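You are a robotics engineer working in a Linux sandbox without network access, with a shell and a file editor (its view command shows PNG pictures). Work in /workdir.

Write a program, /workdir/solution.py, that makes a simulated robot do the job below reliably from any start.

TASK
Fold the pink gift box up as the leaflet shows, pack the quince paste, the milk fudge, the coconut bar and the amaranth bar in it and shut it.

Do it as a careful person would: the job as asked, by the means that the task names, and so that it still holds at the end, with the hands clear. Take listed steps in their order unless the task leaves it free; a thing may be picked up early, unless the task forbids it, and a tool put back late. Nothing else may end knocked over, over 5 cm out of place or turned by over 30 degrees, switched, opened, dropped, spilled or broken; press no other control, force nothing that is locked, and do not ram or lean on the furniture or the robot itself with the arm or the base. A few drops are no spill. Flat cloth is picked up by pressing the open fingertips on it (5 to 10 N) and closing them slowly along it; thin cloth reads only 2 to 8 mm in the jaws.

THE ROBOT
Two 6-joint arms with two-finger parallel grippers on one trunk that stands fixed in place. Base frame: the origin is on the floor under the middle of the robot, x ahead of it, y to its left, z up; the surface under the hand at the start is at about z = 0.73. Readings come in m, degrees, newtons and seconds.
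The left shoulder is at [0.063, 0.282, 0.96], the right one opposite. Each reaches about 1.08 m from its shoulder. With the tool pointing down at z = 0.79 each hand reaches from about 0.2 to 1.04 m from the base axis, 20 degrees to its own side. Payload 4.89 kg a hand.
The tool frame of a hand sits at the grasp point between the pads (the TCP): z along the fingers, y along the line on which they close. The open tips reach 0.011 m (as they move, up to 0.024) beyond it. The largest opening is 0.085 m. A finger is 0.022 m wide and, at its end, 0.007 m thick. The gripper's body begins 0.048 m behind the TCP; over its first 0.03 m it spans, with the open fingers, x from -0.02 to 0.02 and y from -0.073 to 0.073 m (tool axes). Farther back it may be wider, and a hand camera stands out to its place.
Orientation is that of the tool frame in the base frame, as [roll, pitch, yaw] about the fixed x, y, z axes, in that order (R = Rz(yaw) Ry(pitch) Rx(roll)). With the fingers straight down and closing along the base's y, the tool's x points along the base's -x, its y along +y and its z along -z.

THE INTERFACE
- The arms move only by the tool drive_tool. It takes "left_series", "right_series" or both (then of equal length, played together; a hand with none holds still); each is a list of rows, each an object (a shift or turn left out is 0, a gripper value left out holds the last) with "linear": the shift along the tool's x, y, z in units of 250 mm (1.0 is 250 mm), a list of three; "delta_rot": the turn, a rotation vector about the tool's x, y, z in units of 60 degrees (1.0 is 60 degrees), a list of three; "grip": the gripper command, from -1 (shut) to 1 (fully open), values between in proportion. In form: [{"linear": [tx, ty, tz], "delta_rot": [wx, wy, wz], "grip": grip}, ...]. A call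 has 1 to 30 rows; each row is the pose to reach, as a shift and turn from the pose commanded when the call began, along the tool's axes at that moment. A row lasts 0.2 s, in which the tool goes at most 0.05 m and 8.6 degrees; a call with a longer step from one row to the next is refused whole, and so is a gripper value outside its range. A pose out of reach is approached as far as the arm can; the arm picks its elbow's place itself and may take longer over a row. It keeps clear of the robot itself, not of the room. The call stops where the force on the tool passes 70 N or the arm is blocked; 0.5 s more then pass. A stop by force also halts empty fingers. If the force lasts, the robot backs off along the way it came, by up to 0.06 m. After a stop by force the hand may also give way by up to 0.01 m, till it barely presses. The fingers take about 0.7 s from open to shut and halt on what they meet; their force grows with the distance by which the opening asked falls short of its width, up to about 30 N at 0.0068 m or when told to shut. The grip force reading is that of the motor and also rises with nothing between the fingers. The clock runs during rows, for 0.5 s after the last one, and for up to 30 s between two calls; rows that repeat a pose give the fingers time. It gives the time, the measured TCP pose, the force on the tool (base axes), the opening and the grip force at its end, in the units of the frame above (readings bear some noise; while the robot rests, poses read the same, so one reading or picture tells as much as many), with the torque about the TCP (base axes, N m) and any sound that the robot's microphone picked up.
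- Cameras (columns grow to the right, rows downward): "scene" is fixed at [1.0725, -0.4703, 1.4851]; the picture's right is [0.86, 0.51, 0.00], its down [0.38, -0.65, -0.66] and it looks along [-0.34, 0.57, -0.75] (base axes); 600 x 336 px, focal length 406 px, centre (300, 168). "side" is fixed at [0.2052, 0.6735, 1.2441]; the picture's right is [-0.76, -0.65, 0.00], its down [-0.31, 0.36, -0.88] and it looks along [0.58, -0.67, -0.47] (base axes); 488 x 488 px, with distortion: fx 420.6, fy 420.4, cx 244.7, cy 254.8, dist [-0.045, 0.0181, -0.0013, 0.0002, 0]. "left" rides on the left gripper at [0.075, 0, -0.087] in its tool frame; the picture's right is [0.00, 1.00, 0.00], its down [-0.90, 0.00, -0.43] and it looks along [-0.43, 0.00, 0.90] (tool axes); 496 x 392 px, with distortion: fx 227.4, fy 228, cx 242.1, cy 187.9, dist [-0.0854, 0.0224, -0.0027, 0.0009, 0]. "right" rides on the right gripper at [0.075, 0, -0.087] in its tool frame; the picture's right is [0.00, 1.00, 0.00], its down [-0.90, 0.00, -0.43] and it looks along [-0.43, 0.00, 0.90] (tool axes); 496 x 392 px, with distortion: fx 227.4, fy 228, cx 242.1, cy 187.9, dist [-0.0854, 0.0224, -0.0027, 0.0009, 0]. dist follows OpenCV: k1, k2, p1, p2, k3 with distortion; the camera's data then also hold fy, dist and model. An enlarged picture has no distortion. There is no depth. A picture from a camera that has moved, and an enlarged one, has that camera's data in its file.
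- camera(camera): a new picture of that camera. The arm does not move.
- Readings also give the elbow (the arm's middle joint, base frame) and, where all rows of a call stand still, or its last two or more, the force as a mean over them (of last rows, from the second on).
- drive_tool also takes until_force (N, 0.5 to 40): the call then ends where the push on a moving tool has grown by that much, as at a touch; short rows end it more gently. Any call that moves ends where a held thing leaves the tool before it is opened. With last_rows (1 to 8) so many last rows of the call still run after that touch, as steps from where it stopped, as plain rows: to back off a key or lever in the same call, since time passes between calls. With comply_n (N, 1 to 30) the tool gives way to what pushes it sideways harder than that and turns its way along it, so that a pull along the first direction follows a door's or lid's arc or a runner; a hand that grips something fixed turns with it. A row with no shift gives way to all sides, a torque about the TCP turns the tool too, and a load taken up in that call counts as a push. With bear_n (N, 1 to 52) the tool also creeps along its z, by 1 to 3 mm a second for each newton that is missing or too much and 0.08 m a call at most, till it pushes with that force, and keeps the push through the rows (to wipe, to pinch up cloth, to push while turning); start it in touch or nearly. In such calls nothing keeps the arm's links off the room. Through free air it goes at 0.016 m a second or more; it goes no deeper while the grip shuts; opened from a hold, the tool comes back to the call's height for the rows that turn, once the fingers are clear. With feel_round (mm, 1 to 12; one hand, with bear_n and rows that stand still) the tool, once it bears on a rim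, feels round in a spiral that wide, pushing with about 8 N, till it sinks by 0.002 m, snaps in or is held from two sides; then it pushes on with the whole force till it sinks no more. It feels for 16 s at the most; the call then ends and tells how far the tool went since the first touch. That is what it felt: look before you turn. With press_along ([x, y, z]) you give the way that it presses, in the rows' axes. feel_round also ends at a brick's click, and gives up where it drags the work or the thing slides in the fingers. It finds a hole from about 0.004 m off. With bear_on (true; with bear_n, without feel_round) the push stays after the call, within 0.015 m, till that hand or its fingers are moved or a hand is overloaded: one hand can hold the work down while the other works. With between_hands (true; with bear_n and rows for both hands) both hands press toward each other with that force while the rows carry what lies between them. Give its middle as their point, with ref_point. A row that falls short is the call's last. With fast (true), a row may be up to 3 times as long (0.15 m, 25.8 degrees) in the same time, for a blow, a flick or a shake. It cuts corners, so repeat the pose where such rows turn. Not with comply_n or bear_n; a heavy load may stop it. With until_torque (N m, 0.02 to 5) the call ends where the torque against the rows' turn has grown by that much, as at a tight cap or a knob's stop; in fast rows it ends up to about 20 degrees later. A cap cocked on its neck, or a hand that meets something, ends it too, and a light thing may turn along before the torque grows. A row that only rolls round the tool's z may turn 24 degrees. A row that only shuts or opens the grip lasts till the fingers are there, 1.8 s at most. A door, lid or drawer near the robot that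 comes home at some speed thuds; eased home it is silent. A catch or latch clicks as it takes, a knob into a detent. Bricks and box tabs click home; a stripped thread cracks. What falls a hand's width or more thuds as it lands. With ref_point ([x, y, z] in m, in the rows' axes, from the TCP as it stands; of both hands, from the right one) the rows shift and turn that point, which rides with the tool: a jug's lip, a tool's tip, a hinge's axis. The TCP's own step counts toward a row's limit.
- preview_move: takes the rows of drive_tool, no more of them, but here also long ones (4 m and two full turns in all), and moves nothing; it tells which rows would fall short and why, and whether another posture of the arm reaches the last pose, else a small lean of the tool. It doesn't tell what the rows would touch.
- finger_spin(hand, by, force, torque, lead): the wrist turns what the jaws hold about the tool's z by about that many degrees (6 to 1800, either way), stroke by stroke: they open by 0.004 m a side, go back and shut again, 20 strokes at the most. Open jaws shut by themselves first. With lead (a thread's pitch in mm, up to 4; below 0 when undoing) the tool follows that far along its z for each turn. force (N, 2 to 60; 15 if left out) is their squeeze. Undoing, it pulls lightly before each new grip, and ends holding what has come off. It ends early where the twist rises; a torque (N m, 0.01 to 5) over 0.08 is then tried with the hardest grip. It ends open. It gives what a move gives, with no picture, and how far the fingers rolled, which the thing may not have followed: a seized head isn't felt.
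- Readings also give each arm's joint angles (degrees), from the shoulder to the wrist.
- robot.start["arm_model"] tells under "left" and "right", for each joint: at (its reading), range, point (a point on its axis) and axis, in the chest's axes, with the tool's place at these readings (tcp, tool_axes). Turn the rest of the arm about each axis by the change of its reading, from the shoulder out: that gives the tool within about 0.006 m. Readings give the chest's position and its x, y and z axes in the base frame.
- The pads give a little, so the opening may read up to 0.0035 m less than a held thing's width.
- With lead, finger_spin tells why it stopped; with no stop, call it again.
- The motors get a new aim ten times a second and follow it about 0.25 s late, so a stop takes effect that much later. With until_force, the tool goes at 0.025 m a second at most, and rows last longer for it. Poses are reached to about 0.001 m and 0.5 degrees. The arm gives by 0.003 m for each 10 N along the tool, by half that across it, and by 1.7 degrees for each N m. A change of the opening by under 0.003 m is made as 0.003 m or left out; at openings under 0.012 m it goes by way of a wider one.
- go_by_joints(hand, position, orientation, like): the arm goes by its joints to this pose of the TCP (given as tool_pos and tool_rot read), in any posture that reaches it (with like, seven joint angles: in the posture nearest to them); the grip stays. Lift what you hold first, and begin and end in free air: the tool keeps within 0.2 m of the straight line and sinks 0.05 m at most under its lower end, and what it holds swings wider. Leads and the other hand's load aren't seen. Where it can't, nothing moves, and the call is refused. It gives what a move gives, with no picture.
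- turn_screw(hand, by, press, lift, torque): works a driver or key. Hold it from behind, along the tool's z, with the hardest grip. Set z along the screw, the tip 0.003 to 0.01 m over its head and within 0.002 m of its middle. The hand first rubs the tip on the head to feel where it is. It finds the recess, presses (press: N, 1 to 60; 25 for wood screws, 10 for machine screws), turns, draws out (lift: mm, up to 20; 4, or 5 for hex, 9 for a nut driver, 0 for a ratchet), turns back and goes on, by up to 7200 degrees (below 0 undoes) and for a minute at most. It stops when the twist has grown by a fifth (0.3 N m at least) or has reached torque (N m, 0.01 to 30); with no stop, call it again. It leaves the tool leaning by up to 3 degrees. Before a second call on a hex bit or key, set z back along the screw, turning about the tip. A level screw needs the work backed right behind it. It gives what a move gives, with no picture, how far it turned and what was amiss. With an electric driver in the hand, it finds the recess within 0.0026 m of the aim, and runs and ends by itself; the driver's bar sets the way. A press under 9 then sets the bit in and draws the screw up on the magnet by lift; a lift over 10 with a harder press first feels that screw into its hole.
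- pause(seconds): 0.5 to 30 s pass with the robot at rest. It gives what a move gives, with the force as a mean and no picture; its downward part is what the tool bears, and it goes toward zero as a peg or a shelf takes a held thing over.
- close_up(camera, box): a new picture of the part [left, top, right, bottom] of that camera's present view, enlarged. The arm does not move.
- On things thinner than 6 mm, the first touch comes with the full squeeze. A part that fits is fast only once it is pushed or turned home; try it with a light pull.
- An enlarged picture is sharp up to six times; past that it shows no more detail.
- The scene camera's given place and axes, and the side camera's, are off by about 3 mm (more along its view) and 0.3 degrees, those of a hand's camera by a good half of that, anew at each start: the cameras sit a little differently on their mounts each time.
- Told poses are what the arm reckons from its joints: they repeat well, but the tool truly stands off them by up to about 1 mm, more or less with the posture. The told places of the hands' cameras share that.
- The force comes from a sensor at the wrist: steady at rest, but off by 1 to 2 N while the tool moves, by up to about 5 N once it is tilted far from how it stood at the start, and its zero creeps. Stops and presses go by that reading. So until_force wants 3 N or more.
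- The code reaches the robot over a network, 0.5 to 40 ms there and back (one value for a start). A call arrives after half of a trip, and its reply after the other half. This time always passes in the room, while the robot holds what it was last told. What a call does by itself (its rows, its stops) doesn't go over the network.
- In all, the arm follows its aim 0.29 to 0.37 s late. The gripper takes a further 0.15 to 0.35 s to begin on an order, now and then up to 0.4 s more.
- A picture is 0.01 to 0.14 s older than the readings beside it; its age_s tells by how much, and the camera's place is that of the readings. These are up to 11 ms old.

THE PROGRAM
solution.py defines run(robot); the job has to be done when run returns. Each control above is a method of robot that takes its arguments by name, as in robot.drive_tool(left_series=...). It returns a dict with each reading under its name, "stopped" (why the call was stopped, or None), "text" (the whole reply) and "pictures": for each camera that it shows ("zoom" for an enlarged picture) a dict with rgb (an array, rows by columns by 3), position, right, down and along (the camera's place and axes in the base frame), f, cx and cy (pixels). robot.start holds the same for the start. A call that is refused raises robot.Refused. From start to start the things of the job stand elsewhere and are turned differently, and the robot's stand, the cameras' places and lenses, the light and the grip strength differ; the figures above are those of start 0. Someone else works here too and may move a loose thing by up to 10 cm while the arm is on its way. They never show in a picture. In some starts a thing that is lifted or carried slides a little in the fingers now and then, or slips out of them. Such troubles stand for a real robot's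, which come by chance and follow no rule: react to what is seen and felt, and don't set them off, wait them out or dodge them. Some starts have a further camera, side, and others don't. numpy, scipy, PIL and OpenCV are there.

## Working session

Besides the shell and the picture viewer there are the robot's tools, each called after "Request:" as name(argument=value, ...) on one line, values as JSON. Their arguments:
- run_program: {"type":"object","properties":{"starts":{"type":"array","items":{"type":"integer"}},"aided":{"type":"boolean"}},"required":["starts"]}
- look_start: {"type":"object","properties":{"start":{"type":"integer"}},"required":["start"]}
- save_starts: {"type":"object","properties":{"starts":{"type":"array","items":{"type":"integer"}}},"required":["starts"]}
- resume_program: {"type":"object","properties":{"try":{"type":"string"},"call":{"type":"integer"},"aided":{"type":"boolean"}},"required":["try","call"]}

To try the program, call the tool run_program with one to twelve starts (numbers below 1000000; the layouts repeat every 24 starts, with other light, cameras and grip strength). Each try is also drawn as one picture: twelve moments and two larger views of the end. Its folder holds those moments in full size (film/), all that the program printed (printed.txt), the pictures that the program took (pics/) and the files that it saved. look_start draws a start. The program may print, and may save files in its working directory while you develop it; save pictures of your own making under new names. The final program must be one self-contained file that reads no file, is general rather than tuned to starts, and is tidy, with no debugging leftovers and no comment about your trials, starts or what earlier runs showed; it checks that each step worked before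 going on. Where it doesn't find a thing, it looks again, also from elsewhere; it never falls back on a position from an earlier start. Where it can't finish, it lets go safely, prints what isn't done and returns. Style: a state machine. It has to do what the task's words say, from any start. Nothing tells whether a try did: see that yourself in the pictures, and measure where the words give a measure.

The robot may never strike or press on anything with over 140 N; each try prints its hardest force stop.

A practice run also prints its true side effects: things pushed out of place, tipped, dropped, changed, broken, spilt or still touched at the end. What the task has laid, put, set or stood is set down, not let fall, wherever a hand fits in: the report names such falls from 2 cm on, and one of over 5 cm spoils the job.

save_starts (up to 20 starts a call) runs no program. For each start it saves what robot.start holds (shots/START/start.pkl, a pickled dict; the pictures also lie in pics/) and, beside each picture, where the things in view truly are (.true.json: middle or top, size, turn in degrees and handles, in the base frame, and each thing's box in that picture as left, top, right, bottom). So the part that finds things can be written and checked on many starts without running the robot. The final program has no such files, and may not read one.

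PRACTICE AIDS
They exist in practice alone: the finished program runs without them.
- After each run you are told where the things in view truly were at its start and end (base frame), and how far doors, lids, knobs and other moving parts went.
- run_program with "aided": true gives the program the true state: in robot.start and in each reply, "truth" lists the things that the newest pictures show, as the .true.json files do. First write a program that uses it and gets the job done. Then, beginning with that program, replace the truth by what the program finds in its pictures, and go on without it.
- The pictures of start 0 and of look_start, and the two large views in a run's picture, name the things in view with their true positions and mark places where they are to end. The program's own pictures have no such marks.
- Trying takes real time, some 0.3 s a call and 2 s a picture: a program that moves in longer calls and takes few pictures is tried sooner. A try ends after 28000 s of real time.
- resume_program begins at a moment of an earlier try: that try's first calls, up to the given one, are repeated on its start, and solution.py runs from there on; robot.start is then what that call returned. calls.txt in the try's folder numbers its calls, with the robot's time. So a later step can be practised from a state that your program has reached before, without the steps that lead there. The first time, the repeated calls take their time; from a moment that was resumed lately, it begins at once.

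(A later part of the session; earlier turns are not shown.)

```bash
cd /workdir; cat src/a_core.py src/b_card.py
```

```text
import math
import re
from collections import Counter
from enum import Enum, auto
from itertools import permutations

import cv2
import numpy as np
from scipy.spatial.transform import Rotation

HANDS = ("left", "right")
OPENING = 85.0
UP = np.array([0.0, 0.0, 1.0])
DOWN = -UP
TABLE_HEIGHT = 0.73
ARM_REACH = 0.905


class Setback(Exception):
    """A step could not be carried out."""


def sin(degrees):
    return math.sin(math.radians(degrees))


def cos(degrees):
    return math.cos(math.radians(degrees))


def unit(vector):
    vector = np.asarray(vector, float)
    return vector / np.linalg.norm(vector)


def turn(axis, degrees):
    return Rotation.from_rotvec(unit(axis) * math.radians(degrees)).as_matrix()


def heading(degrees):
    return np.array([cos(degrees), sin(degrees), 0.0])


def wrapped(degrees, period=360.0):
    return (degrees + period / 2) % period - period / 2


def attitude(tilt, toward, camera):
    """Tool axes: fingers down, camera at azimuth `camera`, then leant by `tilt` toward azimuth `toward`."""
    x = heading(camera)
    return turn(heading(toward + 90), tilt) @ np.column_stack([x, np.cross(DOWN, x), DOWN])


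def tip_reach(width):
    """How far (mm) the fingertips stand out beyond the TCP at an opening."""
    return math.sqrt(58.0 ** 2 - (width / 2 - 5) ** 2) - 33.7


def tip_corners(axes, width):
    """The outer corners of the fingertips, from the middle between them."""
    half = width / 2 + 6.5
    return np.array([(x, y, 0.0) for x in (-11, 11) for y in (-half, half)]) @ axes.T


class Arms:
    """Drives the hands through waypoints (position in m, axes, opening in mm or None) of the base frame."""

    def __init__(self, robot):
        self.robot = robot
        self.reading = robot.start
        self.clicks = 0
        self.aim = {hand: self.pose(hand) for hand in HANDS}
        self.shoulders = {hand: np.add(self.reading["chest position"], self.reading["arm_model"][hand]["point"][0])
                          for hand in HANDS}

    def pose(self, hand):
        angles = self.reading[hand + "_tool_rot"]
        return np.array(self.reading[hand + "_tool_pos"], float), Rotation.from_euler("xyz", angles, True).as_matrix()

    def force(self, hand):
        return np.array(self.reading[hand + "_ft_force"], float)

    def width(self, hand):
        return self.reading[hand + "_gripper_width"] * 1000

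    def squeeze(self, hand):
        return self.reading[hand + "_grip_force"]

    def settle(self, *hands):
        """In free air the measured pose is the commanded one."""
        for hand in hands:
            self.aim[hand] = self.pose(hand)

    def _steps(self, hand, way, stride, swing):
        position, axes = self.aim[hand]
        steps = []
        for goal, goal_axes, width in way:
            rotation = Rotation.from_matrix(axes.T @ goal_axes).as_rotvec()
            need = max(np.linalg.norm(goal - position) * 1000 / stride, math.degrees(np.linalg.norm(rotation)) / swing)
            count = max(1, math.ceil(need - 1e-9))
            for share in np.arange(1, count + 1) / count:
                steps.append((position + (goal - position) * share,
                              axes @ Rotation.from_rotvec(rotation * share).as_matrix(), width))
            position, axes = goal, goal_axes
        return steps

    def _rows(self, hand, steps):
        position, axes = self.aim[hand]
        rows = []
        for goal, goal_axes, width in steps:
            row = {"linear": (axes.T @ (goal - position) / 0.25).tolist(),
                   "delta_rot": (Rotation.from_matrix(axes.T @ goal_axes).as_rotvec(degrees=True) / 60).tolist()}
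            if width is not None:
                row["grip"] = float(np.clip(2 * width / OPENING - 1, -1, 1))
            rows.append(row)
        return rows

    def move(self, ways, stride=45.0, swing=8.0, watch=None, **options):
        """Plays one way for each hand named, in rows of at most `stride` mm and `swing` degrees.

        The robot also stops where it feels something leave the fingers; `watch` is called then."""
        steps = {hand: self._steps(hand, way, stride, swing) for hand, way in ways.items()}
        length = max(map(len, steps.values()))
        for series in steps.values():
            series += [series[-1]] * (length - len(series))
        for first in range(0, length, 30):
            part = {hand: series[first:first + 30] for hand, series in steps.items()}
            rows = {hand + "_series": self._rows(hand, series) for hand, series in part.items()}
            self.reading = self.robot.drive_tool(**rows, **options)
            self.clicks += self.reading["text"].count("click")
            stopped = self.reading["stopped"]
            if stopped:
                self.settle(*ways)
                if "left the tool" not in stopped:
                    raise Setback(stopped)
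                if watch:
                    watch()
                row = first + int(re.search(r"row (\d+)", self.reading["text"])[1]) - 1
                return self.move({hand: series[row:] for hand, series in steps.items()}, stride, swing, watch, **options)
            for hand, series in part.items():
                self.aim[hand] = series[-1][:2]

    def fly(self, ways, **options):
        """A move that ends in free air."""
        self.move(ways, **options)
        self.settle(*ways)
        for hand, way in ways.items():
            if np.linalg.norm(self.aim[hand][0] - way[-1][0]) > 0.01:
                raise Setback(f"the {hand} hand fell short")

    def stretch(self, hand, waypoint):
        """How far (m) a waypoint takes the wrist from the shoulder."""
        return np.linalg.norm(waypoint[0] - 0.24 * waypoint[1][..., 2] - self.shoulders[hand], axis=-1)

    def bear(self, hand, newtons, stay=False):
        """Presses the hand straight down on what is just under it."""
        position, axes = self.aim[hand]
        options = {"bear_on": True} if stay else {}
        self.move({hand: [(position, axes, None)] * 8}, bear_n=newtons, press_along=(axes.T @ DOWN).tolist(), **options)
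        self.settle(hand)

    def lift_off(self, *hands):
        """Takes the hands off what they press on."""
        self.settle(*hands)
        self.move({hand: [self.raised(hand, 22)] for hand in hands}, stride=8)
        self.settle(*hands)

    def withdraw(self, hand):
        """Draws a hand back along its fingers, then up until it is clear of everything."""
        self.settle(hand)
        position, axes = self.aim[hand]
        if position[2] < TABLE_HEIGHT + 0.26:
            back = position - 0.06 * axes[:, 2]
            self.move({hand: [(back, axes, None), (np.r_[back[:2], max(back[2], TABLE_HEIGHT + 0.26)], axes, None)]}, stride=25)
            self.settle(hand)

    def grip(self, hand, width):
        self.move({hand: [(*self.aim[hand], width)]})

    def wait(self, seconds):
        self.reading = self.robot.pause(seconds=seconds)

    def raised(self, hand, mm, width=None):
        position, axes = self.aim[hand]
        return position + UP * mm / 1000, axes, width


class BoxFrame:
    """The box's own frame, in mm: X to its right, Y toward its lid, Z up from the table.

    With side = -1 everything is mirrored, so that one description serves both hands."""

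    def __init__(self, origin, yaw, side=1):
        self.origin, self.yaw, self.side = np.asarray(origin, float), yaw, side
        self.axes = turn(UP, yaw) @ np.diag([side, 1.0, 1.0])
        self.worker, self.holder = HANDS[::-1] if side > 0 else HANDS

    def facing(self, side):
        return BoxFrame(self.origin, self.yaw, side)

    def mirror(self):
        return self.facing(-self.side)

    def to_base(self, point):
        return self.origin + np.asarray(point, float) @ self.axes.T / 1000

    def from_base(self, point):
        return (np.asarray(point, float) - self.origin) @ self.axes * 1000

    def tips(self, point, lean, width=0.0):
        """The waypoint that puts the middle between the fingertips at a point."""
        axes = self.axes @ attitude(*lean) @ np.diag([1.0, self.side, 1.0])
        return self.to_base(point) - axes[:, 2] * tip_reach(width) / 1000, axes, width

    def corner(self, point, lean, push=DOWN, width=0.0):
        """The waypoint that puts at a point the corner or edge of the fingertips that leads along `push`."""
        corners = tip_corners(attitude(*lean), width)
        lead = corners @ unit(push)
        return self.tips(np.asarray(point, float) - corners[lead > lead.max() - 0.3].mean(0), lean, width)

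    def touching(self, point, lean, push, width=0.0):
        """The waypoint at which the fingertips, centred over a point of a face, just touch it along `push`."""
        push = unit(push)
        return self.tips(np.asarray(point, float) - push * (tip_corners(attitude(*lean), width) @ push).max(), lean, width)


# The blank, in the box's frame. Each panel: the panel it hangs on, a point of its hinge, the way it
# points from there when flat, and its outline. All hinges read 0 degrees when flat and 90 when shut.
CARD = 1.6
HALF_WIDTH, HALF_DEPTH, WALL, LID, FLAP = 83.4, 53.4, 52.4, 104.5, 46.4
RIM = CARD / 2 + WALL


def rectangle(x0, x1, y0, y1):
    return [(x0, y0), (x1, y0), (x1, y1), (x0, y1)]


def arc(x, y, radius, first, last):
    return [(x + radius * cos(angle), y + radius * sin(angle)) for angle in np.linspace(first, last, 7)]


def mirrored(outline, x=1, y=1):
    return [(x * point[0], y * point[1]) for point in outline]


def blank_panels():
    panels = {
        "base": (None, (0, 0), (0, 1), rectangle(-85.85, 85.85, -53.4, 53.4)),
        "front wall": ("base", (0, -53.4), (0, -1),
                       [(-83.4, -53.4), (-83.4, -105.7), *arc(0, -105.7, 11, 180, 0), (83.4, -105.7), (83.4, -53.4)]),
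        "back wall": ("base", (0, 53.4), (0, 1), rectangle(-83.4, 83.4, 53.4, 105.8)),
        "lid": ("back wall", (0, 105.8), (0, 1), rectangle(-77.8, 77.8, 105.8, 210.3)),
        "flap": ("lid", (0, 210.3), (0, 1),
                 [(73.6, 210.3), *arc(49.6, 232.7, 24, 0, 90), *arc(-49.6, 232.7, 24, 90, 180), (-73.6, 210.3)])}
    ear = [(83.4, 55.5), (129, 56), (132.7, 59.7), (132.7, 88), (108, 102), (83.4, 104)]
    inner = [(142.65, 51.3), (192.8, 48.2), (192.8, 37.5), (194.6, 37.5), (194.6, 18.5), (192.8, 18.5)]
    wing = [(77.8, 107.8), (85, 108.8), (92, 112.7), (99.5, 119), (107, 128.5), (114, 140), (121.5, 152),
            (121.5, 189.5), (77.8, 205.5)]
    for side, hand in ((-1, "left"), (1, "right")):
        for name, parent, hinge, outline in (
                ("front ear", "front wall", 83.4, mirrored(ear, y=-1)), ("back ear", "back wall", 83.4, ear),
                ("outer wall", "base", 85.85, rectangle(85.85, 137.8, -54.3, 54.3)),
                ("wall top", hand + " outer wall", 137.8, rectangle(137.8, 142.65, -51.5, 51.5)),
                ("inner wall", hand + " wall top", 142.65, inner + mirrored(inner[::-1], y=-1)),
                ("wing", "lid", 77.8, wing)):
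            panels[f"{hand} {name}"] = (parent, (side * hinge, 0), (side, 0), mirrored(outline, x=side))
    return panels


def edge_points(outline, spacing=5.0):
    """Points along an outline, and the way out of it at each."""
    corners = np.array([(x, y, 0.0) for x, y in outline])
    following = np.roll(corners, -1, 0)
    sense = np.sign(np.cross(corners, following)[:, 2].sum())
    points, outward = [], []
    for first, last in zip(corners, following):
        count = round(np.linalg.norm(last - first) / spacing)
        points += [first + (last - first) * (step + 0.5) / count for step in range(count)]
        outward += [sense * unit(np.cross(last - first, UP))] * count
    return np.array(points), np.array(outward)


PANELS = blank_panels()
OUTLINES = {name: np.array([(x, y, 0.0) for x, y in panel[3]]) for name, panel in PANELS.items()}
EDGES = {name: edge_points(panel[3]) for name, panel in PANELS.items()}


def folded(box, angles, parts):
    """Where points given on the flat panels are in the base frame, with the hinges at these angles."""
    places = {None: (np.eye(3), UP * CARD / 2)}
    for name, (parent, hinge, outward, _) in PANELS.items():
        rotation, shift = places[parent]
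        fold, pivot = turn((outward[1], -outward[0], 0), angles.get(name, 0.0)), np.array([*hinge, 0.0])
        places[name] = rotation @ fold, shift + rotation @ (pivot - fold @ pivot)
    return {name: box.facing(1).to_base(points @ places[name][0].T + places[name][1]) for name, points in parts.items()}
```

```bash
cd /workdir; cat src/c_vision.py src/d_scene.py
```

```text
DARK = 3.5
AREA = ((0.44, -0.6), (1.12, 0.6))


class View:
    """An enlarged picture from a hand's camera. Its channels: redness, yellowness and brightness, all logarithmic."""

    def __init__(self, hand, picture, mount=np.zeros(6)):
        self.hand, self.mount = hand, mount
        self.position = np.array(picture["position"], float)
        self.axes = np.column_stack([picture["right"], picture["down"], picture["along"]]).astype(float)
        self.focal, self.centre = picture["f"], np.array([picture["cx"], picture["cy"]]) - 0.5
        red, green, blue = cv2.split(np.log(cv2.GaussianBlur(np.float32(picture["rgb"]), (0, 0), 0.7) + 10))
        self.colour = cv2.merge([red - green, (red + green) / 2 - blue, (red + green + blue) / 3])

    def project(self, points, mount=None):
        """Pixels of base-frame points. `mount` corrects the camera's place (mm) and aim (degrees)."""
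        mount = self.mount if mount is None else mount
        seen = (points - self.position) @ self.axes - mount[:3] / 1000
        seen = seen + np.cross(seen, np.radians(mount[3:]))
        return self.centre + self.focal * seen[..., :2] / np.maximum(seen[..., 2:], 1e-3)

    def read(self, pixels):
        """The colours at an array (rows, columns, 2) of pixels; NaN outside the picture."""
        return cv2.remap(self.colour, np.float32(np.clip(pixels, -9, 9999)), None, cv2.INTER_LINEAR,
                         borderValue=(math.nan,) * 3)


class Eyes:
    """Takes pictures with the hands' cameras, enlarged round what matters."""

    def __init__(self, arms):
        self.arms = arms
        self.mounts = {hand: np.zeros(6) for hand in HANDS}
        self.whole = {hand: (View(hand, arms.robot.camera(camera=hand)["pictures"][hand]), *arms.pose(hand)) for hand in HANDS}

    def look(self, points, *hands):
        """Views from hands that have only just stopped."""
        self.arms.wait(0.5)
        return self.glance(points, *hands)

    def glance(self, points, *hands):
        views = []
        for hand in hands:
            whole, first, first_axes = self.whole[hand]
            position, axes = self.arms.pose(hand)
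            pixels = whole.project(first + (points - position) @ axes @ first_axes.T)
            frame = np.clip([pixels.min(0) - 12, pixels.max(0) + 12], 0, whole.colour.shape[1::-1])
            if np.any(frame[1] - frame[0] < 24):
                raise Setback(f"the {hand} camera does not show what it should")
            reply = self.arms.robot.close_up(camera=hand, box=np.int32(frame).ravel().tolist())
            views.append(View(hand, reply["pictures"]["zoom"], self.mounts[hand]))
        return views


class Grid:
    """A level raster in the base frame: rows along x, columns along y."""

    def __init__(self, low, high, step):
        self.low, self.step = np.array(low[:2], float), step
        self.x, self.y = np.meshgrid(np.arange(low[0], high[0], step), np.arange(low[1], high[1], step), indexing="ij")

    def photo(self, view, height):
        return view.read(view.project(np.dstack([self.x, self.y, np.full_like(self.x, height)])))

    def place(self, cell):
        return self.low + np.asarray(cell) * self.step

    def paint(self, outlines):
        """The cells inside any of these base-frame polygons."""
        mask = np.zeros(self.x.shape, np.uint8)
        for outline in outlines:
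            cells = (np.asarray(outline)[:, :2] - self.low) / self.step
            cv2.fillPoly(mask, [np.int32(np.round(cells[:, ::-1] * 16))], 1, shift=4)
        return mask > 0

    def gauge(self, mask):
        """A function that tells how near (mm) a set of base-frame points comes to these cells."""
        distance = np.minimum(cv2.distanceTransform(np.uint8(~mask), cv2.DIST_L2, 5), 999) * self.step * 1000

        def nearest(points):
            cells = np.clip(np.int32(np.round((points[..., :2] - self.low) / self.step)), 0, np.array(mask.shape) - 1)
            return distance[cells[..., 0], cells[..., 1]].min(-1)

        return nearest


def blend(photos):
    """The mean of the photos that show each cell; NaN where none does."""
    photos = np.array(photos)
    count = np.isfinite(photos).sum(0)
    return np.where(count > 0, np.nansum(photos, 0) / np.maximum(count, 1), np.nan).astype(np.float32)


def grown(mask, cells):
    return cv2.distanceTransform(np.uint8(~mask), cv2.DIST_L2, 5) <= cells


def filtered(image, kernel):
    """The mean of an image over a mask centred on each cell."""
    return cv2.filter2D(image, -1, np.float32(kernel / kernel.sum()))


def silhouette(view, box, angles):
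    """The panels' outlines as the camera sees them against the table."""
    return [view.position + (outline - view.position) * ((view.position[2] - box.origin[2])
                                                         / np.maximum(view.position[2] - outline[:, 2:], 0.02))
            for outline in folded(box, angles, OUTLINES).values()]


def search_box(views, guess, angles, yaws):
    """The box's rough pose: where its shape is redder than its surroundings by most."""
    grid = Grid(*AREA, 0.004)
    photos = np.array([grid.photo(view, TABLE_HEIGHT) for view in views])
    redness = np.clip(photos[..., 0] - np.maximum(photos[..., 1] - 0.3, 0), -0.1, 0.25)
    redness = np.float32(np.nan_to_num(redness) / np.maximum(np.isfinite(redness).sum(0), 1))
    stamp = Grid(guess.origin - 70 * grid.step, guess.origin + 70.5 * grid.step, grid.step)
    best = (-math.inf, None)
    for yaw in yaws:
        shapes = [stamp.paint(silhouette(view, BoxFrame(guess.origin, yaw), angles)) for view in views]
        contrast = sum(filtered(red, shape) - filtered(red, grown(shape, 6) & ~shape) for red, shape in zip(redness, shapes))
        cell = np.unravel_index(contrast.argmax(), contrast.shape)
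        if contrast[cell] > best[0]:
            best = contrast[cell], BoxFrame((*grid.place(cell), TABLE_HEIGHT), yaw)
    return best[1]


def coverage(view, box, angles):
    """The pixels in which the camera would see card."""
    covered = np.zeros(view.colour.shape[:2], np.uint8)
    for outline in folded(box, angles, OUTLINES).values():
        cv2.fillPoly(covered, [np.int32(np.clip(view.project(outline), -4000, 4000) * 16)], 1, shift=4)
    return covered


def card_votes(view, box, angles):
    """For each pixel: 1 if it has the card's tint, -1 if it has another, 0 if it is too dark to tell."""
    redness, yellowness, brightness = cv2.split(view.colour)
    sample = (coverage(view, box, angles) > 0) & (brightness > DARK) & (redness > 0.1)
    pink = np.median(view.colour[sample], 0) if sample.any() else (1.0, 0.0)
    return np.where((redness > 0.6 * pink[0]) & (yellowness < pink[1] + 0.17), 1, -1) * (brightness > DARK)


def likeliest(views, box, angles, settings):
    """The setting of some hinges under which the box's shape covers the pink in the views best."""
    votes = [card_votes(view, box, angles) for view in views]
    return max(settings, key=lambda setting: sum(np.sum(vote * coverage(view, box, {**angles, **setting}))
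                                                 for view, vote in zip(views, votes)))


def in_place(views, box, angles):
    """Whether the box's shape covers the pink better where the box is thought to be than a little beside that."""
    votes = [card_votes(view, box, angles) for view in views]
    poses = [BoxFrame(box.to_base((x, y, 0)), box.yaw) for x, y in ((0, 0), (16, 0), (-16, 0), (0, 16), (0, -16))]
    here, *beside = (sum(np.sum(vote * coverage(view, pose, angles)) for view, vote in zip(views, votes)) for pose in poses)
    return here > max(0, *beside)


def edge_angle(view, box, angles, name):
    """Ears and wings stand against other card, so their angle is found from the contrast across their upper edge."""
    points, outward = EDGES[name]
    upper = points[(outward[:, 1] * np.sign(points[:, 1]) > 0.6) & (abs(points[:, 0] - PANELS[name][1][0]) > 8)]

    def contrast(angle):
        pixels = view.project(folded(box, {**angles, name: angle}, {name: upper})[name])
        normal = unit(pixels[-1] - pixels[0])[::-1] * (1, -1)
        profile = view.read(pixels[:, None] + np.arange(-4, 5)[:, None] * normal)[..., 2]
        return np.median(np.nan_to_num(np.ptp(profile, axis=1)))

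    return max(range(-24, 125, 3), key=contrast)


def outline_marks(view, box, angles, reach):
    """Looks up to `reach` mm across the model's silhouette for the step from pink card to something else.

    Returns which edge points are on the silhouette, which of them were found, their pixels and normals."""
    points, beside = (np.vstack(list(folded(box, angles, {name: edge[0] + out * edge[1] for name, edge in EDGES.items()})
                                     .values())) for out in (0, 1))
    along = np.vstack(list(folded(box, angles, {name: edge[0] + np.cross(edge[1], UP) for name, edge in EDGES.items()})
                           .values()))
    pixels = view.project(points)
    tangents = view.project(along) - pixels
    tangents /= np.linalg.norm(tangents, axis=1, keepdims=True) + 1e-9
    normals = tangents[:, ::-1] * (1, -1)
    normals *= np.sign(np.sum(normals * (view.project(beside) - pixels), 1, keepdims=True))
    scale = view.focal / np.linalg.norm(points - view.position, axis=1)[:, None, None] / 1000

    def across(offsets, shift=0.0):
        return np.float32(pixels[:, None] + scale * (offsets[:, None] * normals[:, None] + shift * tangents[:, None]))

    cover = cv2.remap(coverage(view, box, angles), across(np.array([-4.0, 2.5, 5.0])), None, cv2.INTER_NEAREST, borderValue=2)
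    on_outline = (cover == (1, 0, 0)).all(1)
    offsets = np.arange(-reach - 3, reach + 3.1, 0.5)
    profile = np.mean([view.read(across(offsets, shift)) for shift in (-1.5, 0, 1.5)], 0)
    smooth = cv2.blur(profile, (5, 1))
    drop = np.nan_to_num(smooth[:, :-6, 0] - smooth[:, 6:, 0])
    drop[~(smooth[:, 6:, 2] > DARK) | ~(smooth[:, :-6, 0] > 0.1) | ~(smooth[:, :-6, 1] < 0.45)] = 0
    peak = drop.argmax(1)
    weights = np.maximum(drop - drop.max(1, keepdims=True) * 0.6, 0) * (abs(np.arange(drop.shape[1]) - peak[:, None]) < 7)
    found = on_outline & (drop.max(1) > 0.1)
    distance = weights @ offsets[3:-3] / (weights.sum(1) + 1e-9)
    return on_outline, found, pixels + scale[:, 0] * distance[:, None] * normals, normals / scale[:, 0]


def fit_box(views, box, angles, hinges=(), mounts=None, reaches=(14, 7, 4, 3)):
    """Fits the box's pose, the hinges named and, if given, the cameras' mounts to the silhouette in the views.

    Returns the pose, all angles and the share of the silhouette that agrees with them."""
    parts = {name: edge[0] for name, edge in EDGES.items()}
    hands = list(mounts or ())
    start = np.r_[0, 0, 0, [angles[name] for name in hinges], np.zeros(6 * len(hands))]
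    spread = np.r_[30, 30, 10, [10] * len(hinges), [1.5, 1.5, 2, 0.2, 0.2, 0.2] * len(hands)]

    def model(values):
        pose = BoxFrame(box.origin + (values[0] / 1000, values[1] / 1000, 0), box.yaw + values[2])
        return pose, {**angles, **dict(zip(hinges, values[3:]))}, dict(zip(hands, values[3 + len(hinges):].reshape(-1, 6)))

    def misses(values, marks):
        pose, bent, moved = model(values)
        points = np.vstack(list(folded(pose, bent, parts).values()))
        return np.concatenate([np.sum((view.project(points[found], moved.get(view.hand)) - pixels[found]) * normals[found], 1)
                               for view, (_, found, pixels, normals) in zip(views, marks)])

    values = start.copy()
    for reach in reaches:
        marks = [outline_marks(view, *model(values)[:2], reach) for view in views]
        for _ in range(4):
            miss = misses(values, marks)
            slopes = np.array([misses(values + step, marks) - miss for step in np.eye(len(values)) * 0.01]) * 100
            weighted = slopes * 0.3 / (1 + (miss * 4 / reach) ** 2)
            values -= np.linalg.solve(weighted @ slopes.T + np.diag(spread ** -2.0),
                                      weighted @ miss + (values - start) / spread ** 2)
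    pose, bent, moved = model(values)
    for hand in hands:
        mounts[hand][:] = moved[hand]
    return pose, bent, np.sum(abs(misses(values, marks)) < 1.8) / max(40, sum(mark[0].sum() for mark in marks))


def box_points(box, *settings):
    """The corners of all panels under each of these settings of the hinges."""
    return np.vstack([outline for angles in settings for outline in folded(box, angles, OUTLINES).values()])


class Table:
    """The table round the blank: its near edge and where its top is bare."""

    def __init__(self, views, grid, box):
        self.grid = grid
        card = grown(grid.paint(folded(box, {}, OUTLINES).values()), 4)
        strangeness = np.min([self._strangeness([view for view in views if view.hand == hand], box, card)
                              for hand in HANDS], 0)
        self.edge = self._near_edge(np.where(card, np.nan, strangeness))
        self.behind_edge = self.inland(np.dstack([grid.x, grid.y])) > 0
        bare = strangeness < 0.09
        parts = cv2.connectedComponents(np.uint8(~grown(~grown(bare | card, 3), 3) & self.behind_edge))[1]
        self.bare = parts == np.bincount(parts[card & self.behind_edge]).argmax()

    def _strangeness(self, views, box, card):
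        """How far each cell's tint is from that of the table next to the blank. Warm or cool light counts for less."""
        photo = cv2.medianBlur(np.nan_to_num(blend([self.grid.photo(view, box.origin[2]) for view in views]), nan=9.0), 5)
        ring = grown(card, 20) & ~card & (photo[..., 2] < 9)
        if ring.sum() < 500:
            return np.full(card.shape, 9.0)
        redder, yellower, _ = cv2.split(photo - np.median(photo[ring], 0))
        return np.hypot(np.maximum(redder, -0.45 * redder), yellower - 0.7 * redder)

    def _near_edge(self, strangeness):
        """The line x = slope * y + offset along which the table's colour begins."""
        window = np.lib.stride_tricks.sliding_window_view(np.minimum(strangeness, 0.15), 8, 0)
        step = np.nan_to_num(window[..., :4].mean(-1) - window[..., 4:].mean(-1)) * (strangeness[:-7] < 3)
        rows = np.indices(step.shape)[0]
        best = (-math.inf,)
        for slope in np.arange(-0.2, 0.2, 0.002):
            votes = np.bincount(np.int32(rows - slope * self.grid.y[:-7] / self.grid.step + 200.5).ravel(), step.ravel())
            best = max(best, (votes.max(), slope, self.grid.low[0] + (votes.argmax() - 196.5) * self.grid.step))
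        return best[1:]

    def inland(self, points):
        """How far (mm) base-frame points lie behind the near edge."""
        return (points[..., 0] - np.polyval(self.edge, points[..., 1])) * 1000

    def open_ground(self):
        """Where something of a sweet's size has mostly bare table round it."""
        distance = np.hypot(*(np.indices((49, 49)) - 24)) * self.grid.step
        return self.behind_edge & (filtered(np.float32(self.bare | ~self.behind_edge), abs(distance - 0.041) < 0.006) > 0.55)


SWEET_LENGTH, SWEET_WIDTH, SWEET_HEIGHT = 58.0, 34.0, 17.0
# How much redder and yellower each sweet's ends are than its paper band, in the order of packing.
TINTS = {"quince paste": (0.68, 0.36), "milk fudge": (0.30, 0.42), "coconut bar": (0.21, 0.99), "amaranth bar": (0.12, 0.32)}
SWEET_EDGE = edge_points(rectangle(-29, 29, -17, 17))[0]


class Sweet(BoxFrame):
    """A sweet lying flat: X runs along it."""

    def __init__(self, origin, yaw, score=0.0, tint=None):
        super().__init__(origin, yaw)
        self.score, self.tint = score, tint

    def outline(self):
        return self.to_base(SWEET_EDGE)


def search_sweets(views, grid, yaws, count, allowed=True, near=None):
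    """The best matches for a pale band between two warm-coloured ends.

    From close to a place `near`, the sides show as well and make a sweet look broader."""
    photo = np.full((*grid.x.shape, 3), np.nan, np.float32)
    nearest = np.full(grid.x.shape, np.inf)
    for view in views:
        part = grid.photo(view, TABLE_HEIGHT + SWEET_HEIGHT / 2000)
        distance = np.hypot(grid.x - view.position[0], grid.y - view.position[1]) + ~(part[..., 2] > DARK)
        better = np.isfinite(part[..., 0]) & (distance < nearest)
        photo[better], nearest[better] = part[better], distance[better]
    seen = np.isfinite(nearest) & allowed
    redness, yellowness, brightness = cv2.split(np.nan_to_num(photo))
    warmth = yellowness + 0.15 * redness
    sight = UP if near is None else views[0].position - near
    reach = round(0.052 / grid.step)
    cells = np.dstack(np.indices((2 * reach + 1,) * 2) - reach) * grid.step * 1000
    scores = []
    for yaw in yaws:
        along, across = (cells @ heading(yaw + quarter)[:2] for quarter in (0, 90))
        skew, side_skew = (sight @ heading(yaw + quarter) / sight[2] * SWEET_HEIGHT / 2 for quarter in (0, 90))
        long, wide = SWEET_LENGTH / 2 + abs(skew), SWEET_WIDTH / 2 + abs(side_skew)

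        def share(value, low, high):
            return np.clip(np.minimum(value - low, high - value) / (grid.step * 1000) + 0.5, 0, 1)

        band = share(along + skew, -12, 12) * share(across, -wide, wide)
        pale, dull = filtered(brightness - warmth, band), filtered(warmth, band)
        cues = []
        for way in (1, -1):
            end = share(way * along, 12 - way * skew, long) * share(across, -wide, wide)
            beyond = share(way * along, 12 - way * skew, long + 7) * share(across, -wide - 7, wide + 7) - end
            flank = share(along + skew, -12, 12) * share(way * across, wide, wide + 7)
            warm = filtered(warmth, end)
            cues += [warm - dull, warm - filtered(warmth, beyond), pale - filtered(brightness - warmth, end),
                     filtered(brightness, band) - filtered(brightness, flank) + 0.1]
        scores.append(np.prod(np.maximum(cues, 0), 0) ** (1 / len(cues)))
    score, angle = np.max(scores, 0) * seen, np.argmax(scores, 0)
    sweets = []
    for _ in range(count):
        cell = np.unravel_index(score.argmax(), score.shape)
        sweet = Sweet((*grid.place(cell), TABLE_HEIGHT), yaws[angle[cell]], score[cell])
        if sweet.score < 0.25:
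            break
        ends, band = (grid.paint(sweet.to_base([(x, y, 0) for x, y in rectangle(*span, -12, 12)]) for span in spans)
                      for spans in (((16, 25), (-25, -16)), ((-9, 9),)))
        sweet.tint = (np.nanmedian(photo[ends], 0) - np.nanmedian(photo[band], 0))[:2]
        score[grown(grid.paint([sweet.outline()]), 0.015 / grid.step)] = 0
        sweets.append(sweet)
    return sweets


def confirm_sweet(view, sweet):
    """The exact pose of a sweet that lies about where it is thought to; None if it does not."""
    grid = Grid(sweet.origin - 0.07, sweet.origin + 0.07, 0.001)
    close = np.hypot(grid.x - sweet.origin[0], grid.y - sweet.origin[1]) < 0.016
    found = search_sweets([view], grid, sweet.yaw + np.arange(-15, 16, 3), 1, close, sweet.origin)
    return found[0] if found else None


def named(sweets, names):
    """Gives each sweet the name that suits its tint."""
    order = min(permutations(names, len(sweets)),
                key=lambda order: sum(np.sum((sweet.tint - TINTS[name]) ** 2) for name, sweet in zip(order, sweets)))
    return dict(zip(order, sweets))
```

```bash
cd /workdir; cat src/e_folds.py src/f_moves.py
```

```text
# The motions that fold the card. Each takes the box's frame as its working hand sees it. A crease keeps only
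# about three fifths of its bend, so free panels are bent far over and held there while the card sets.
SETTING_TIME = 5
TIPPING_LEAN, UNDER_LEAN, BASE_LEAN = (46, -110, -110), (52, 5, -90), (25, 180, -90)
PINCH_LEAN, PINCH_X = (28, 180, 180), -32
FLAP_LEAN, FLAP_X = (14, 180, 180), -22
UPRIGHT, WALL_Y = (0, 0, -90), -6
BACKING_LEAN = (44, 127, 112)
WAY_BEHIND = (((-200, 50, 150), (30, 165, 170)), ((-135, 92, 70), (44, 135, 120)), ((-15, 80, 40), BACKING_LEAN))
# Back wall's angle, lid's angle, place along the lid, X, the hand's lean and its gap from the card.
LID_LIFT = ((10, 7, 121, 61, (52, 5, -90), 10), (18, 14, 121, 61, (52, 8, -90), 10), (27, 21, 121, 60, (52, 15, -90), 9),
            (36, 28, 120, 59, (52, 25, -90), 7), (45, 35, 118, 58, (52, 38, -90), 4), (55, 42, 115, 58, (52, 50, -90), 0),
            (60, 35, 70, 58, (52, 55, -90), 0), (68, 26, 25, 58, (52, 55, -90), 0), (78, 22, 3, 58, (52, 55, -90), 0))
# A panel's angle and the hand's lean at it.
BACK_EAR_LEANS = ((-20, 52, 45, -105), (0, 52, 30, -118), (20, 52, 15, -118), (40, 51, -3, -118), (60, 45, -20, -112),
                  (80, 38, -25, -105), (120, 38, -30, -105), (160, 34, -40, -95))
WING_LEANS = ((-30, 50, 40, -90), (0, 50, 30, -90), (60, 50, -10, -90), (110, 50, -40, -90), (150, 50, -60, -90))


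def lean_at(angle, leans):
    angles, *columns = zip(*leans)
    return [np.interp(angle, angles, column) for column in columns]


def press_base(arms, box, x=-40, y=2, lean=BASE_LEAN):
    """The holding hand presses the base on the table, and goes on pressing."""
    arms.fly({box.holder: [box.corner((x, y, 22), lean), box.corner((x, y, 6), lean)]})
    arms.bear(box.holder, 25, stay=True)


def release_base(arms, box):
    arms.lift_off(box.holder)
    arms.fly({box.holder: [box.tips((-90, 0, 110), BASE_LEAN)]})


def behind_lid(box, wall, lid, along, x, lean, gap=0):
    """The waypoint that touches the lid (along > 0) or the back wall from outside, `along` mm from their hinge."""
    angle = wall + lid if along > 0 else wall
    push = np.array([0, -sin(angle), cos(angle)])
    point = np.array([x, HALF_DEPTH + WALL * cos(wall) + along * cos(angle), CARD / 2 + WALL * sin(wall) + along * sin(angle)])
    return box.corner(point - push * (CARD / 2 + gap), lean, push + (-0.05, 0, 0))


def under_lid(box, point):
    return box.corner(point, UNDER_LEAN, (-0.3, 0, 1))


def approach_blank(arms, box):
    arms.fly({box.holder: [box.corner((-20, -65, z), TIPPING_LEAN) for z in (90, 10)],
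              box.worker: [under_lid(box, (130, 228, 120)), under_lid(box, (100, 228, 22))]})


def lift_lid(arms, box):
    """Tips the blank over the table's edge so that a finger gets under the lid, and lifts it with the back wall."""
    arms.move({box.holder: [box.corner((-20, -64, -11), TIPPING_LEAN)]}, stride=5)
    arms.fly({box.worker: [under_lid(box, (62, 226, 19))]}, stride=20)
    arms.move({box.holder: [box.corner((-20, -65, 10), TIPPING_LEAN)]}, stride=8)
    press_base(arms, box, -20, -8, TIPPING_LEAN)
    arms.move({box.worker: [behind_lid(box, *station) for station in LID_LIFT]}, stride=30)


def go_behind_lid(arms, box, wall, lid, along):
    arms.fly({box.worker: [box.tips((180, 130, 90), (50, 40, -90)), behind_lid(box, wall, lid, along, 55, (52, 52, -90), 10)]})


def set_back_wall(arms, box):
    def at(angle, gap=0):
        lean = lean_at(angle, ((100, 52, 55, -90), (105, 52, 55, -85), (145, 42, 55, -45)))
        return behind_lid(box, angle, 0, -8, np.interp(angle, (90, 150), (56, 50)), lean, gap)

    arms.move({box.worker: [at(angle) for angle in (90, 105, 120, 135, 147, 158)]}, stride=30)
    arms.wait(SETTING_TIME)
    arms.fly({box.worker: [at(135), at(115), at(95), at(80, 12), box.tips((140, 115, 95), (45, 40, -90))]}, stride=30)


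def set_front_wall(arms, box):
    def at(angle):
        push = np.array([0, sin(angle), cos(angle)])
        point = np.array([35, -HALF_DEPTH - 42 * cos(angle), CARD / 2 + 42 * sin(angle)]) - push * CARD / 2
        return box.corner(point, (np.interp(angle, (90, 150), (35, 12)), -70, -70), push if angle > 40 else (0, 1, 0.3))

    lean = (35, -70, -70)
    arms.fly({box.worker: [box.corner((100, -150, 100), lean), box.corner((35, -125, -25), lean, (0, 1, 0.3))]})
    arms.move({box.worker: [at(angle) for angle in (-35, -20, 0, 15, 30, 45, 60, 75, 90, 105, 120, 135, 146, 156)]}, stride=20)
    arms.wait(SETTING_TIME)
    arms.fly({box.worker: [at(135), at(115), at(95), at(75), box.tips((70, -90, 100), lean)]}, stride=25)


def pinching(box, x, y, z, lean):
    """The waypoint that shuts the jaws on upright card."""
    return *box.tips((x, y, z), lean, 2)[:2], 0


def pinch_front_wall(arms, box):
    arms.fly({box.holder: [box.tips((PINCH_X + dx, y, z), PINCH_LEAN, 30)
                           for dx, y, z in ((-70, -60, 130), (-19, -56, 66), (0, -56, 30))]})
    arms.move({box.holder: [pinching(box, PINCH_X, -HALF_DEPTH, 30, PINCH_LEAN)] * 3})


def release_front_wall(arms, box):
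    arms.grip(box.holder, 24)
    arms.fly({box.holder: [box.tips((PINCH_X - 19, -55, 66), PINCH_LEAN, 24), box.tips((-150, -60, 125), PINCH_LEAN, 24)]})


def slide_box(arms, box):
    """Slides the box, held by its front wall, to this pose."""
    arms.move({box.holder: [pinching(box, PINCH_X, -HALF_DEPTH, 30, PINCH_LEAN)]}, stride=15, swing=4)


def on_ear(box, end, angle, lean, height=7):
    push = np.array([-sin(angle), -end * cos(angle), 0])
    z = height - tip_corners(attitude(*lean), 0)[:, 2].min()
    point = np.array([HALF_WIDTH + 32 * cos(angle), end * (HALF_DEPTH - 32 * sin(angle)), z])
    return box.touching(point - push * CARD / 2, lean, push)


def set_front_ear(arms, box):
    def at(angle, height=7):
        return on_ear(box, -1, angle, (18, angle - 90, -90), height)

    arms.fly({box.worker: [at(-45, 75), at(-45)]})
    arms.move({box.worker: [at(angle) for angle in np.linspace(-45, 160, 12)]}, stride=30)
    arms.wait(SETTING_TIME)
    arms.fly({box.worker: [at(135), at(110), at(90), at(72), at(72, 80)]}, stride=30)


def set_back_ear(arms, box):
    def at(angle):
        return on_ear(box, 1, angle, lean_at(angle, BACK_EAR_LEANS))

    arms.fly({box.worker: [box.tips((190, 20, 100), (45, 20, -90)), box.tips((170, 95, 30), (52, 45, -105)), at(-40)]})
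    arms.move({box.worker: [at(angle) for angle in np.linspace(-40, 160, 14)]}, stride=30)
    arms.wait(SETTING_TIME)
    arms.fly({box.worker: [*map(at, (140, 120, 100, 85, 70)), box.tips((150, 0, 80), (40, -20, -100))]}, stride=30)


def nudge_upright(arms, box, forward):
    """Pushes the lid `forward` degrees, which stands it and the sagged back wall up again."""
    def at(wall, lid, gap=0):
        return behind_lid(box, wall, lid, 25, 55, (52, 50, -90), gap)

    go_behind_lid(arms, box, 75, -20, 25)
    arms.move({box.worker: [at(80, -16), at(92, -12), at(92, forward)]}, stride=8)
    arms.wait(3)
    arms.fly({box.worker: [at(80, -16, 6)]}, stride=8)
    arms.fly({box.worker: [box.tips((180, 130, 90), (50, 40, -90))]})


def inner_finger(box, point, lean, width):
    """The waypoint that puts at a point the tip of the finger nearer to the box's middle."""
    across = attitude(*lean)[:, 1]
    return box.tips(np.asarray(point) + across * np.sign(across[0]) * (width / 2 + 3.2), lean, width)


def wrap_side_wall(arms, box):
    """Lifts the side from below, lays it over the ears and turns the inner wall down beside them."""
    y = WALL_Y

    def lifting(angle):
        radius = np.interp(angle, (0, 60), (104, 92))
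        point = (85.85 + radius * cos(angle) + 4 * sin(angle), np.interp(angle, (52, 90), (-41, y)),
                 CARD / 2 + radius * sin(angle) - 4 * cos(angle))
        return inner_finger(box, point, (35, np.interp(angle, (25, 80), (-25, -10)), -90), np.interp(angle, (25, 70), (0, 54)))

    def laying(angle, along=40):
        point = (85.3 - along * sin(angle) + 3 * cos(angle), y, 52.8 + along * cos(angle) + 2 * sin(angle))
        return inner_finger(box, point, lean_at(angle, ((0, 35, -10, -90), (62, 20, 0, -90), (115, 3, 0, -90))), 54)

    arms.fly({box.worker: [inner_finger(box, point, (35, -25, -90), 0) for point in ((212, -41, 70), (207, -41, -13))]})
    arms.move({box.worker: [lifting(angle) for angle in (-5, 0, 12, 25, 34, 43, 52, 61, 70, 80, 90)]}, stride=20)
    arms.move({box.worker: [laying(angle) for angle in (10, 25, 40, 55, 70, 85)]}, stride=15)
    astride = [box.tips((87.5 - width / 2, y, z), UPRIGHT, width)
               for width, z in ((46, 26), (40, 22), (34, 16), (28, 10), (22, 8), (22, 8))]
    arms.move({box.worker: [laying(100, 43), laying(112, 46), inner_finger(box, (38, y, 28), UPRIGHT, 54), *astride]}, stride=6)


def straddle_side_wall(arms, box):
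    arms.fly({box.worker: [box.tips((80, WALL_Y, z), UPRIGHT, 36) for z in (110, 70)]})
    arms.move({box.worker: [box.tips((80, WALL_Y, 20), UPRIGHT, 36), box.tips((78, WALL_Y, 8), UPRIGHT, 22)]}, stride=12)


def squeeze_side_wall(arms, box):
    """Squeezes the inner wall against the outer one; returns the thickness of both."""
    arms.move({box.worker: [(*box.tips((82.5, WALL_Y, 8), UPRIGHT, 10)[:2], 0)] * 5})
    thickness = arms.width(box.worker)
    arms.move({box.worker: [box.tips((HALF_WIDTH, WALL_Y, 8), UPRIGHT, max(14, thickness + 6))] * 2})
    arms.fly({box.worker: [box.tips((HALF_WIDTH, WALL_Y, 62), UPRIGHT, max(14, thickness + 6))]}, stride=25)
    return thickness


def press_side_wall(arms, box, y):
    """Presses on the wall's top to drive its tabs into their slots."""
    arms.fly({box.worker: [box.tips((83, y, z), UPRIGHT) for z in (62, 58)]})
    arms.bear(box.worker, 15)
    arms.lift_off(box.worker)


def pinch_flap(arms, box):
    arms.fly({box.holder: [box.tips((FLAP_X + dx, y, z), FLAP_LEAN, 40)
                           for dx, y, z in ((-140, 10, 240), (-13, 55, 228), (0, 55, 172))]})
    arms.move({box.holder: [pinching(box, FLAP_X, 54.5, 172, FLAP_LEAN)] * 3})


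def release_flap(arms, box):
    arms.grip(box.holder, 30)
    arms.fly({box.holder: [box.tips((FLAP_X - 13, 55, 228), FLAP_LEAN, 30), box.tips((-180, 10, 230), (25, 180, -130), 30)]})


def set_wing(arms, box):
    def at(angle):
        lean, push = lean_at(angle, WING_LEANS), np.array([-sin(angle), -cos(angle), 0])
        return box.touching(np.array([77.8 + 30 * cos(angle), 54 - 30 * sin(angle), 116]) - push * CARD / 2, lean, push)

    arms.fly({box.worker: [box.tips((190, 20, 150), (45, 20, -90)), box.tips((170, 95, 125), (50, 40, -90)), at(-30)]})
    arms.move({box.worker: [at(angle) for angle in np.linspace(-30, 146, 12)]}, stride=30)
    arms.wait(SETTING_TIME)
    arms.fly({box.worker: [*map(at, (125, 100, 80, 65)), box.tips((170, 0, 130), (45, -10, -90))]}, stride=30)


def back_box(arms, box):
    """The holding hand stands behind the back wall, so that the box cannot slide away."""
    arms.fly({box.holder: [box.tips(*station) for station in WAY_BEHIND]})
    arms.fly({box.holder: [box.corner((0, 53.6, 36), BACKING_LEAN, (0, -1, 0))]}, stride=15)


def leave_back(arms, box):
    arms.fly({box.holder: [box.tips(*station) for station in WAY_BEHIND[::-1]]})


def set_flap(arms, box):
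    """The hand that pinches the flap bends it forward about its crease, easing the lid back, and lets go."""
    position, axes, _ = pinching(box, FLAP_X, 54.5, 172, FLAP_LEAN)
    hinge, crease = box.to_base([(0, 54.5, RIM), (0, 54.5, RIM + LID)])

    def at(angle, width=None, off=0.0):
        bend, ease = (turn(heading(box.yaw), part) for part in (angle, np.interp(angle, (66, 102), (0, -8))))
        return hinge + ease @ (crease - hinge + bend @ (position + UP * off - crease)), ease @ bend @ axes, width

    arms.move({box.holder: [at(angle) for angle in np.linspace(0, 102, 9)]})
    arms.wait(SETTING_TIME)
    arms.move({box.holder: [at(angle) for angle in (90, 78, 66)]})
    arms.grip(box.holder, 30)
    arms.fly({box.holder: [at(66, 30, 0.05)]})


def tuck_flap(arms, box, lid, flap):
    """One finger draws the lid down by the flap; with the other on the lid, it steers the flap in behind the front wall."""
    def at(lid, flap, gap=0.0):
        down_flap, down_lid = np.array([0, -sin(lid + flap), cos(lid + flap)]), np.array([0, sin(lid), -cos(lid)])
        out = np.array([0, cos(lid + flap), sin(lid + flap)])
        on_flap = 29 * down_flap + out * CARD / 2
        from_lid = on_flap - np.array([0, cos(lid), sin(lid)]) * CARD / 2
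        chord = down_lid * (from_lid @ down_lid + math.sqrt(38 ** 2 - np.cross(from_lid, down_lid)[0] ** 2)) - from_lid
        tilt = max(math.degrees(math.atan2(chord[2], chord[1])), 15 - lid / 4, 4)
        across = np.array([0, cos(tilt), sin(tilt)])
        crease = np.array([0, HALF_DEPTH, RIM]) - LID * down_lid
        return box.tips(crease + on_flap + out * (gap + max(0, 6.5 * across @ out)) + 19 * across, (tilt, -90, 0), 38)

    arms.fly({box.worker: [at(lid, flap, 45), at(lid, flap, 8)]})
    drawing = ((3, 68), (15, 74), (30, 84), (45, 96))
    arms.move({box.worker: [at(max(lid, angle), bend) for angle, bend in drawing]}, stride=12)
    steering = ((55, 111), (61, 119), (65, 117), (69, 110))
    arms.move({box.worker: [at(max(lid, angle), bend) for angle, bend in steering]}, stride=5)


def press_lid(arms, box):
    """The back finger takes the lid over and presses it home."""
    def at(lid, tilt):
        out, across = np.array([0, cos(lid), sin(lid)]), np.array([0, cos(tilt), sin(tilt)])
        point = np.array([0, HALF_DEPTH - 73 * sin(lid), RIM + 73 * cos(lid)])
        return box.tips(point + out * (CARD / 2 + max(0, -6.5 * across @ out)) - 19 * across, (tilt, -90, 0), 38)

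    arms.move({box.worker: [at(*station) for station in ((71, 20), (75, 8), (81, -4), (87, -10), (91.5, -12))]}, stride=8)
    arms.wait(SETTING_TIME)
    arms.fly({box.worker: [arms.raised(box.worker, 120)]})


# The blank is folded with its front wall over the table's near edge, where a finger can get under the card.
OVERHANG_Y, INLAND_Y = 21, 64
BLANK_MIDDLE = np.array([0.0, 45.0, 0.0])
DRAG_LEAN = (14, -40, -40)
DRAG_SPOTS = ((172, 28), (172, -28), (112, 25), (108, -76), (108, 76), (100, 172), (42, 230), (42, -80))
# Round the box the hands come low in these rectangles; a sweet behind it would be awkward to fetch.
HAND_ZONES = ((-232, 232, -60, 122), (55, 220, 212, 270), (-160, 160, 0, 420))
FINGER_ROOM = 12
# The share by which the jaws close past each sweet's size, for a squeeze of about 5 N, and the least that shows a hold.
SQUASH = {"quince paste": 0.155, "milk fudge": 0.07, "coconut bar": 0.05, "amaranth bar": 0.07}
FIRM = 1.2
BACK_ROW, FRONT_ROW, SLOT_X = 24.5, -16.5, 35


def footprint(frame, *bounds):
    return frame.to_base(edge_points(rectangle(*bounds))[0])


def choose_site(table):
    """The place on the near edge that has most room either side, as the hand nearer to it sees it."""
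    room = table.grid.gauge(table.behind_edge & ~table.bare)
    yaw = -90 - math.degrees(math.atan(table.edge[0]))
    sites = [BoxFrame((np.polyval(table.edge, y) + OVERHANG_Y / 1000, y, TABLE_HEIGHT), yaw, 1 if y < 0.025 else -1)
             for y in np.arange(-0.15, 0.151, 0.005)]
    return max(sites, key=lambda site: min(room(footprint(site, -285, 285, 0, 215)), 50) - abs(site.origin[1]))


def drag_plan(box, site):
    """The poses through which the blank is dragged. Large turns are made where it lies well on the table."""
    angle = wrapped(site.yaw - box.yaw)
    count = max(1, math.ceil(abs(angle) / 50))
    poses = [box]
    for stage in range(1, count):
        yaw = box.yaw + angle * stage / count
        poses.append(BoxFrame(site.to_base((0, 135, 0)) - turn(UP, yaw) @ BLANK_MIDDLE / 1000, yaw))
    return poses + [site.facing(1)]


def between(first, last, share):
    """The blank's pose part of the way through a drag."""
    yaw = first.yaw + wrapped(last.yaw - first.yaw) * share
    middle = first.to_base(BLANK_MIDDLE) * (1 - share) + last.to_base(BLANK_MIDDLE) * share
    return BoxFrame(middle - turn(UP, yaw) @ BLANK_MIDDLE / 1000, yaw)


def swept_outlines(poses):
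    return [outline for first, last in zip(poses, poses[1:]) for share in np.linspace(0, 1, 15)
            for outline in folded(between(first, last, share), {}, OUTLINES).values()]


def drag_holds(arms, table, first, last):
    """Where each hand is to press for a drag: on small outer panels, as far apart as can be."""
    middle = BoxFrame(first.origin, -90 - wrapped(last.yaw - first.yaw) / 2)
    spots = np.array([(side * x, y, 0.0) for x, y in DRAG_SPOTS for side in (1, -1)])
    starts, ends = first.to_base(spots), last.to_base(spots)
    holds, faults = {}, {}
    for frame in (middle, middle.mirror()):
        holds[frame.worker] = [BoxFrame(start, frame.yaw, frame.side).corner((0, 0, 0), DRAG_LEAN) for start in starts]
        stretch = np.array([arms.stretch(frame.worker, hold) for hold in holds[frame.worker]])
        faults[frame.worker] = (stretch > ARM_REACH - 0.02) | (np.minimum(table.inland(starts), table.inland(ends)) < 25)
    crossed = np.minimum(starts[:, None, 1] - starts[:, 1], ends[:, None, 1] - ends[:, 1]) < 0.17
    span = np.linalg.norm(spots[:, None] - spots, axis=2) * ~(crossed | faults["left"][:, None] | faults["right"])
    if not span.any():
        raise Setback("the blank is out of reach")
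    return {hand: holds[hand][index] for hand, index in zip(HANDS, np.unravel_index(span.argmax(), span.shape))}


def hover(arms, holds, height):
    arms.fly({hand: [(position + UP * height / 1000, axes, 0)] for hand, (position, axes, _) in holds.items()})


def drag_blank(arms, holds, first, last):
    """Both hands press on the blank and slide it from one pose to the other."""
    hover(arms, holds, 6)
    pressing = {"bear_n": 10, "press_along": (attitude(*DRAG_LEAN).T @ DOWN).tolist()}
    arms.move({hand: [(*arms.aim[hand], None)] * 8 for hand in HANDS}, **pressing)
    arms.settle(*HANDS)
    poses = [between(first, last, share) for share in np.linspace(0, 1, 17)[1:]]
    arms.move({hand: [(pose.to_base(first.from_base(position)), pose.axes @ first.axes.T @ axes, None) for pose in poses]
               for hand, (position, axes) in arms.aim.items()}, **pressing)
    arms.lift_off(*HANDS)
    arms.fly({hand: [arms.raised(hand, 50)] for hand in HANDS})


class Grip(BoxFrame):
    """A way to take a sweet, by its ends or across. The jaws close along X; the hand leans toward its camera, at -Y."""

    def __init__(self, origin, yaw, hand, span, tilt):
        super().__init__(origin, yaw)
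        self.hand, self.span, self.tilt = hand, span, tilt

    def at(self, height, width=None):
        """The waypoint with the jaws this far open, or holding the sweet."""
        return *self.tips((0, 0, height + 8), (self.tilt, -90, -90), width or self.span)[:2], width

    def open_at(self, height):
        return self.at(height, self.span + 2 * FINGER_ROOM)

    def moved(self, origin, yaw):
        return Grip(origin, yaw, self.hand, self.span, self.tilt)

    def fingers(self):
        return footprint(self, -self.span / 2 - FINGER_ROOM - 8, self.span / 2 + FINGER_ROOM + 8, -16, 13)

    def knuckles(self):
        return footprint(self, -73, 73, -90, 20)


def grip_on(sweet, hand, tilt):
    """The grip by a sweet's ends that has the camera on the robot's side."""
    return Grip(sweet.origin, wrapped(sweet.yaw + 90, 180) - 90, hand, SWEET_LENGTH, tilt)


def all_grips(sweet):
    yaws = [wrapped(sweet.yaw + 90 * quarter + 90) - 90 for quarter in range(4)]
    return [Grip(sweet.origin, yaw, hand, SWEET_WIDTH if quarter % 2 else SWEET_LENGTH, tilt)
            for quarter, yaw in enumerate(yaws) if abs(yaw + 90) < 105 for hand in HANDS for tilt in (6, 18, 30)]


def close_on_sweet(arms, grip, name):
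    """Takes the sweet gently; tells whether it is between the pads."""
    arms.fly({grip.hand: [grip.open_at(0)]}, stride=16)
    arms.move({grip.hand: [grip.at(0, grip.span + 5)] * 3})
    arms.grip(grip.hand, grip.span * (1 - SQUASH[name]))
    arms.wait(0.5)
    return arms.squeeze(grip.hand) > FIRM


def carry(arms, hand, way, **options):
    def watch():
        if arms.squeeze(hand) < FIRM:
            raise Setback("the sweet has slipped out of the fingers")

    arms.fly({hand: way}, watch=watch, **options)
    watch()


def set_down(arms, grip):
    """Sets the sweet in the fingers on the table."""
    carry(arms, grip.hand, [grip.at(28)])
    carry(arms, grip.hand, [grip.at(0.5)], stride=14)
    arms.move({grip.hand: [grip.open_at(0.5)] * 2})
    arms.fly({grip.hand: [grip.open_at(90)]})


def in_box(grip, box, x, y, z, roll=0):
    """A waypoint for a hand with a sweet. Rolling it keeps its knuckles off the side wall."""
    position, axes, _ = box.tips((x, y, z), (grip.tilt, -90, -90), SWEET_LENGTH)
    tips, rolled = box.to_base((x, y, z)), turn(box.axes[:, 1], -roll * box.side)
    return tips + rolled @ (position - tips), rolled @ axes, None


def way_to_box(grip, box, row):
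    side = math.copysign(1, box.from_base(grip.origin)[0])
    return [grip.at(30), *(in_box(grip, box, *station) for station in (
        (side * 220, -10, 45), (side * 160, -15, 80), (SLOT_X, row - 15, 82, 6)))]


def set_in_box(arms, grip, box, row, floor):
    carry(arms, grip.hand, [in_box(grip, box, SLOT_X, row, z, 11) for z in (50, floor + 14.2)], stride=17)
    arms.grip(grip.hand, SWEET_LENGTH + 5)
    arms.fly({grip.hand: [in_box(grip, box, 28, row - 5, 60, 11), box.tips((SLOT_X, -5, 125), (6, -90, -90), SWEET_LENGTH + 5)]})
```

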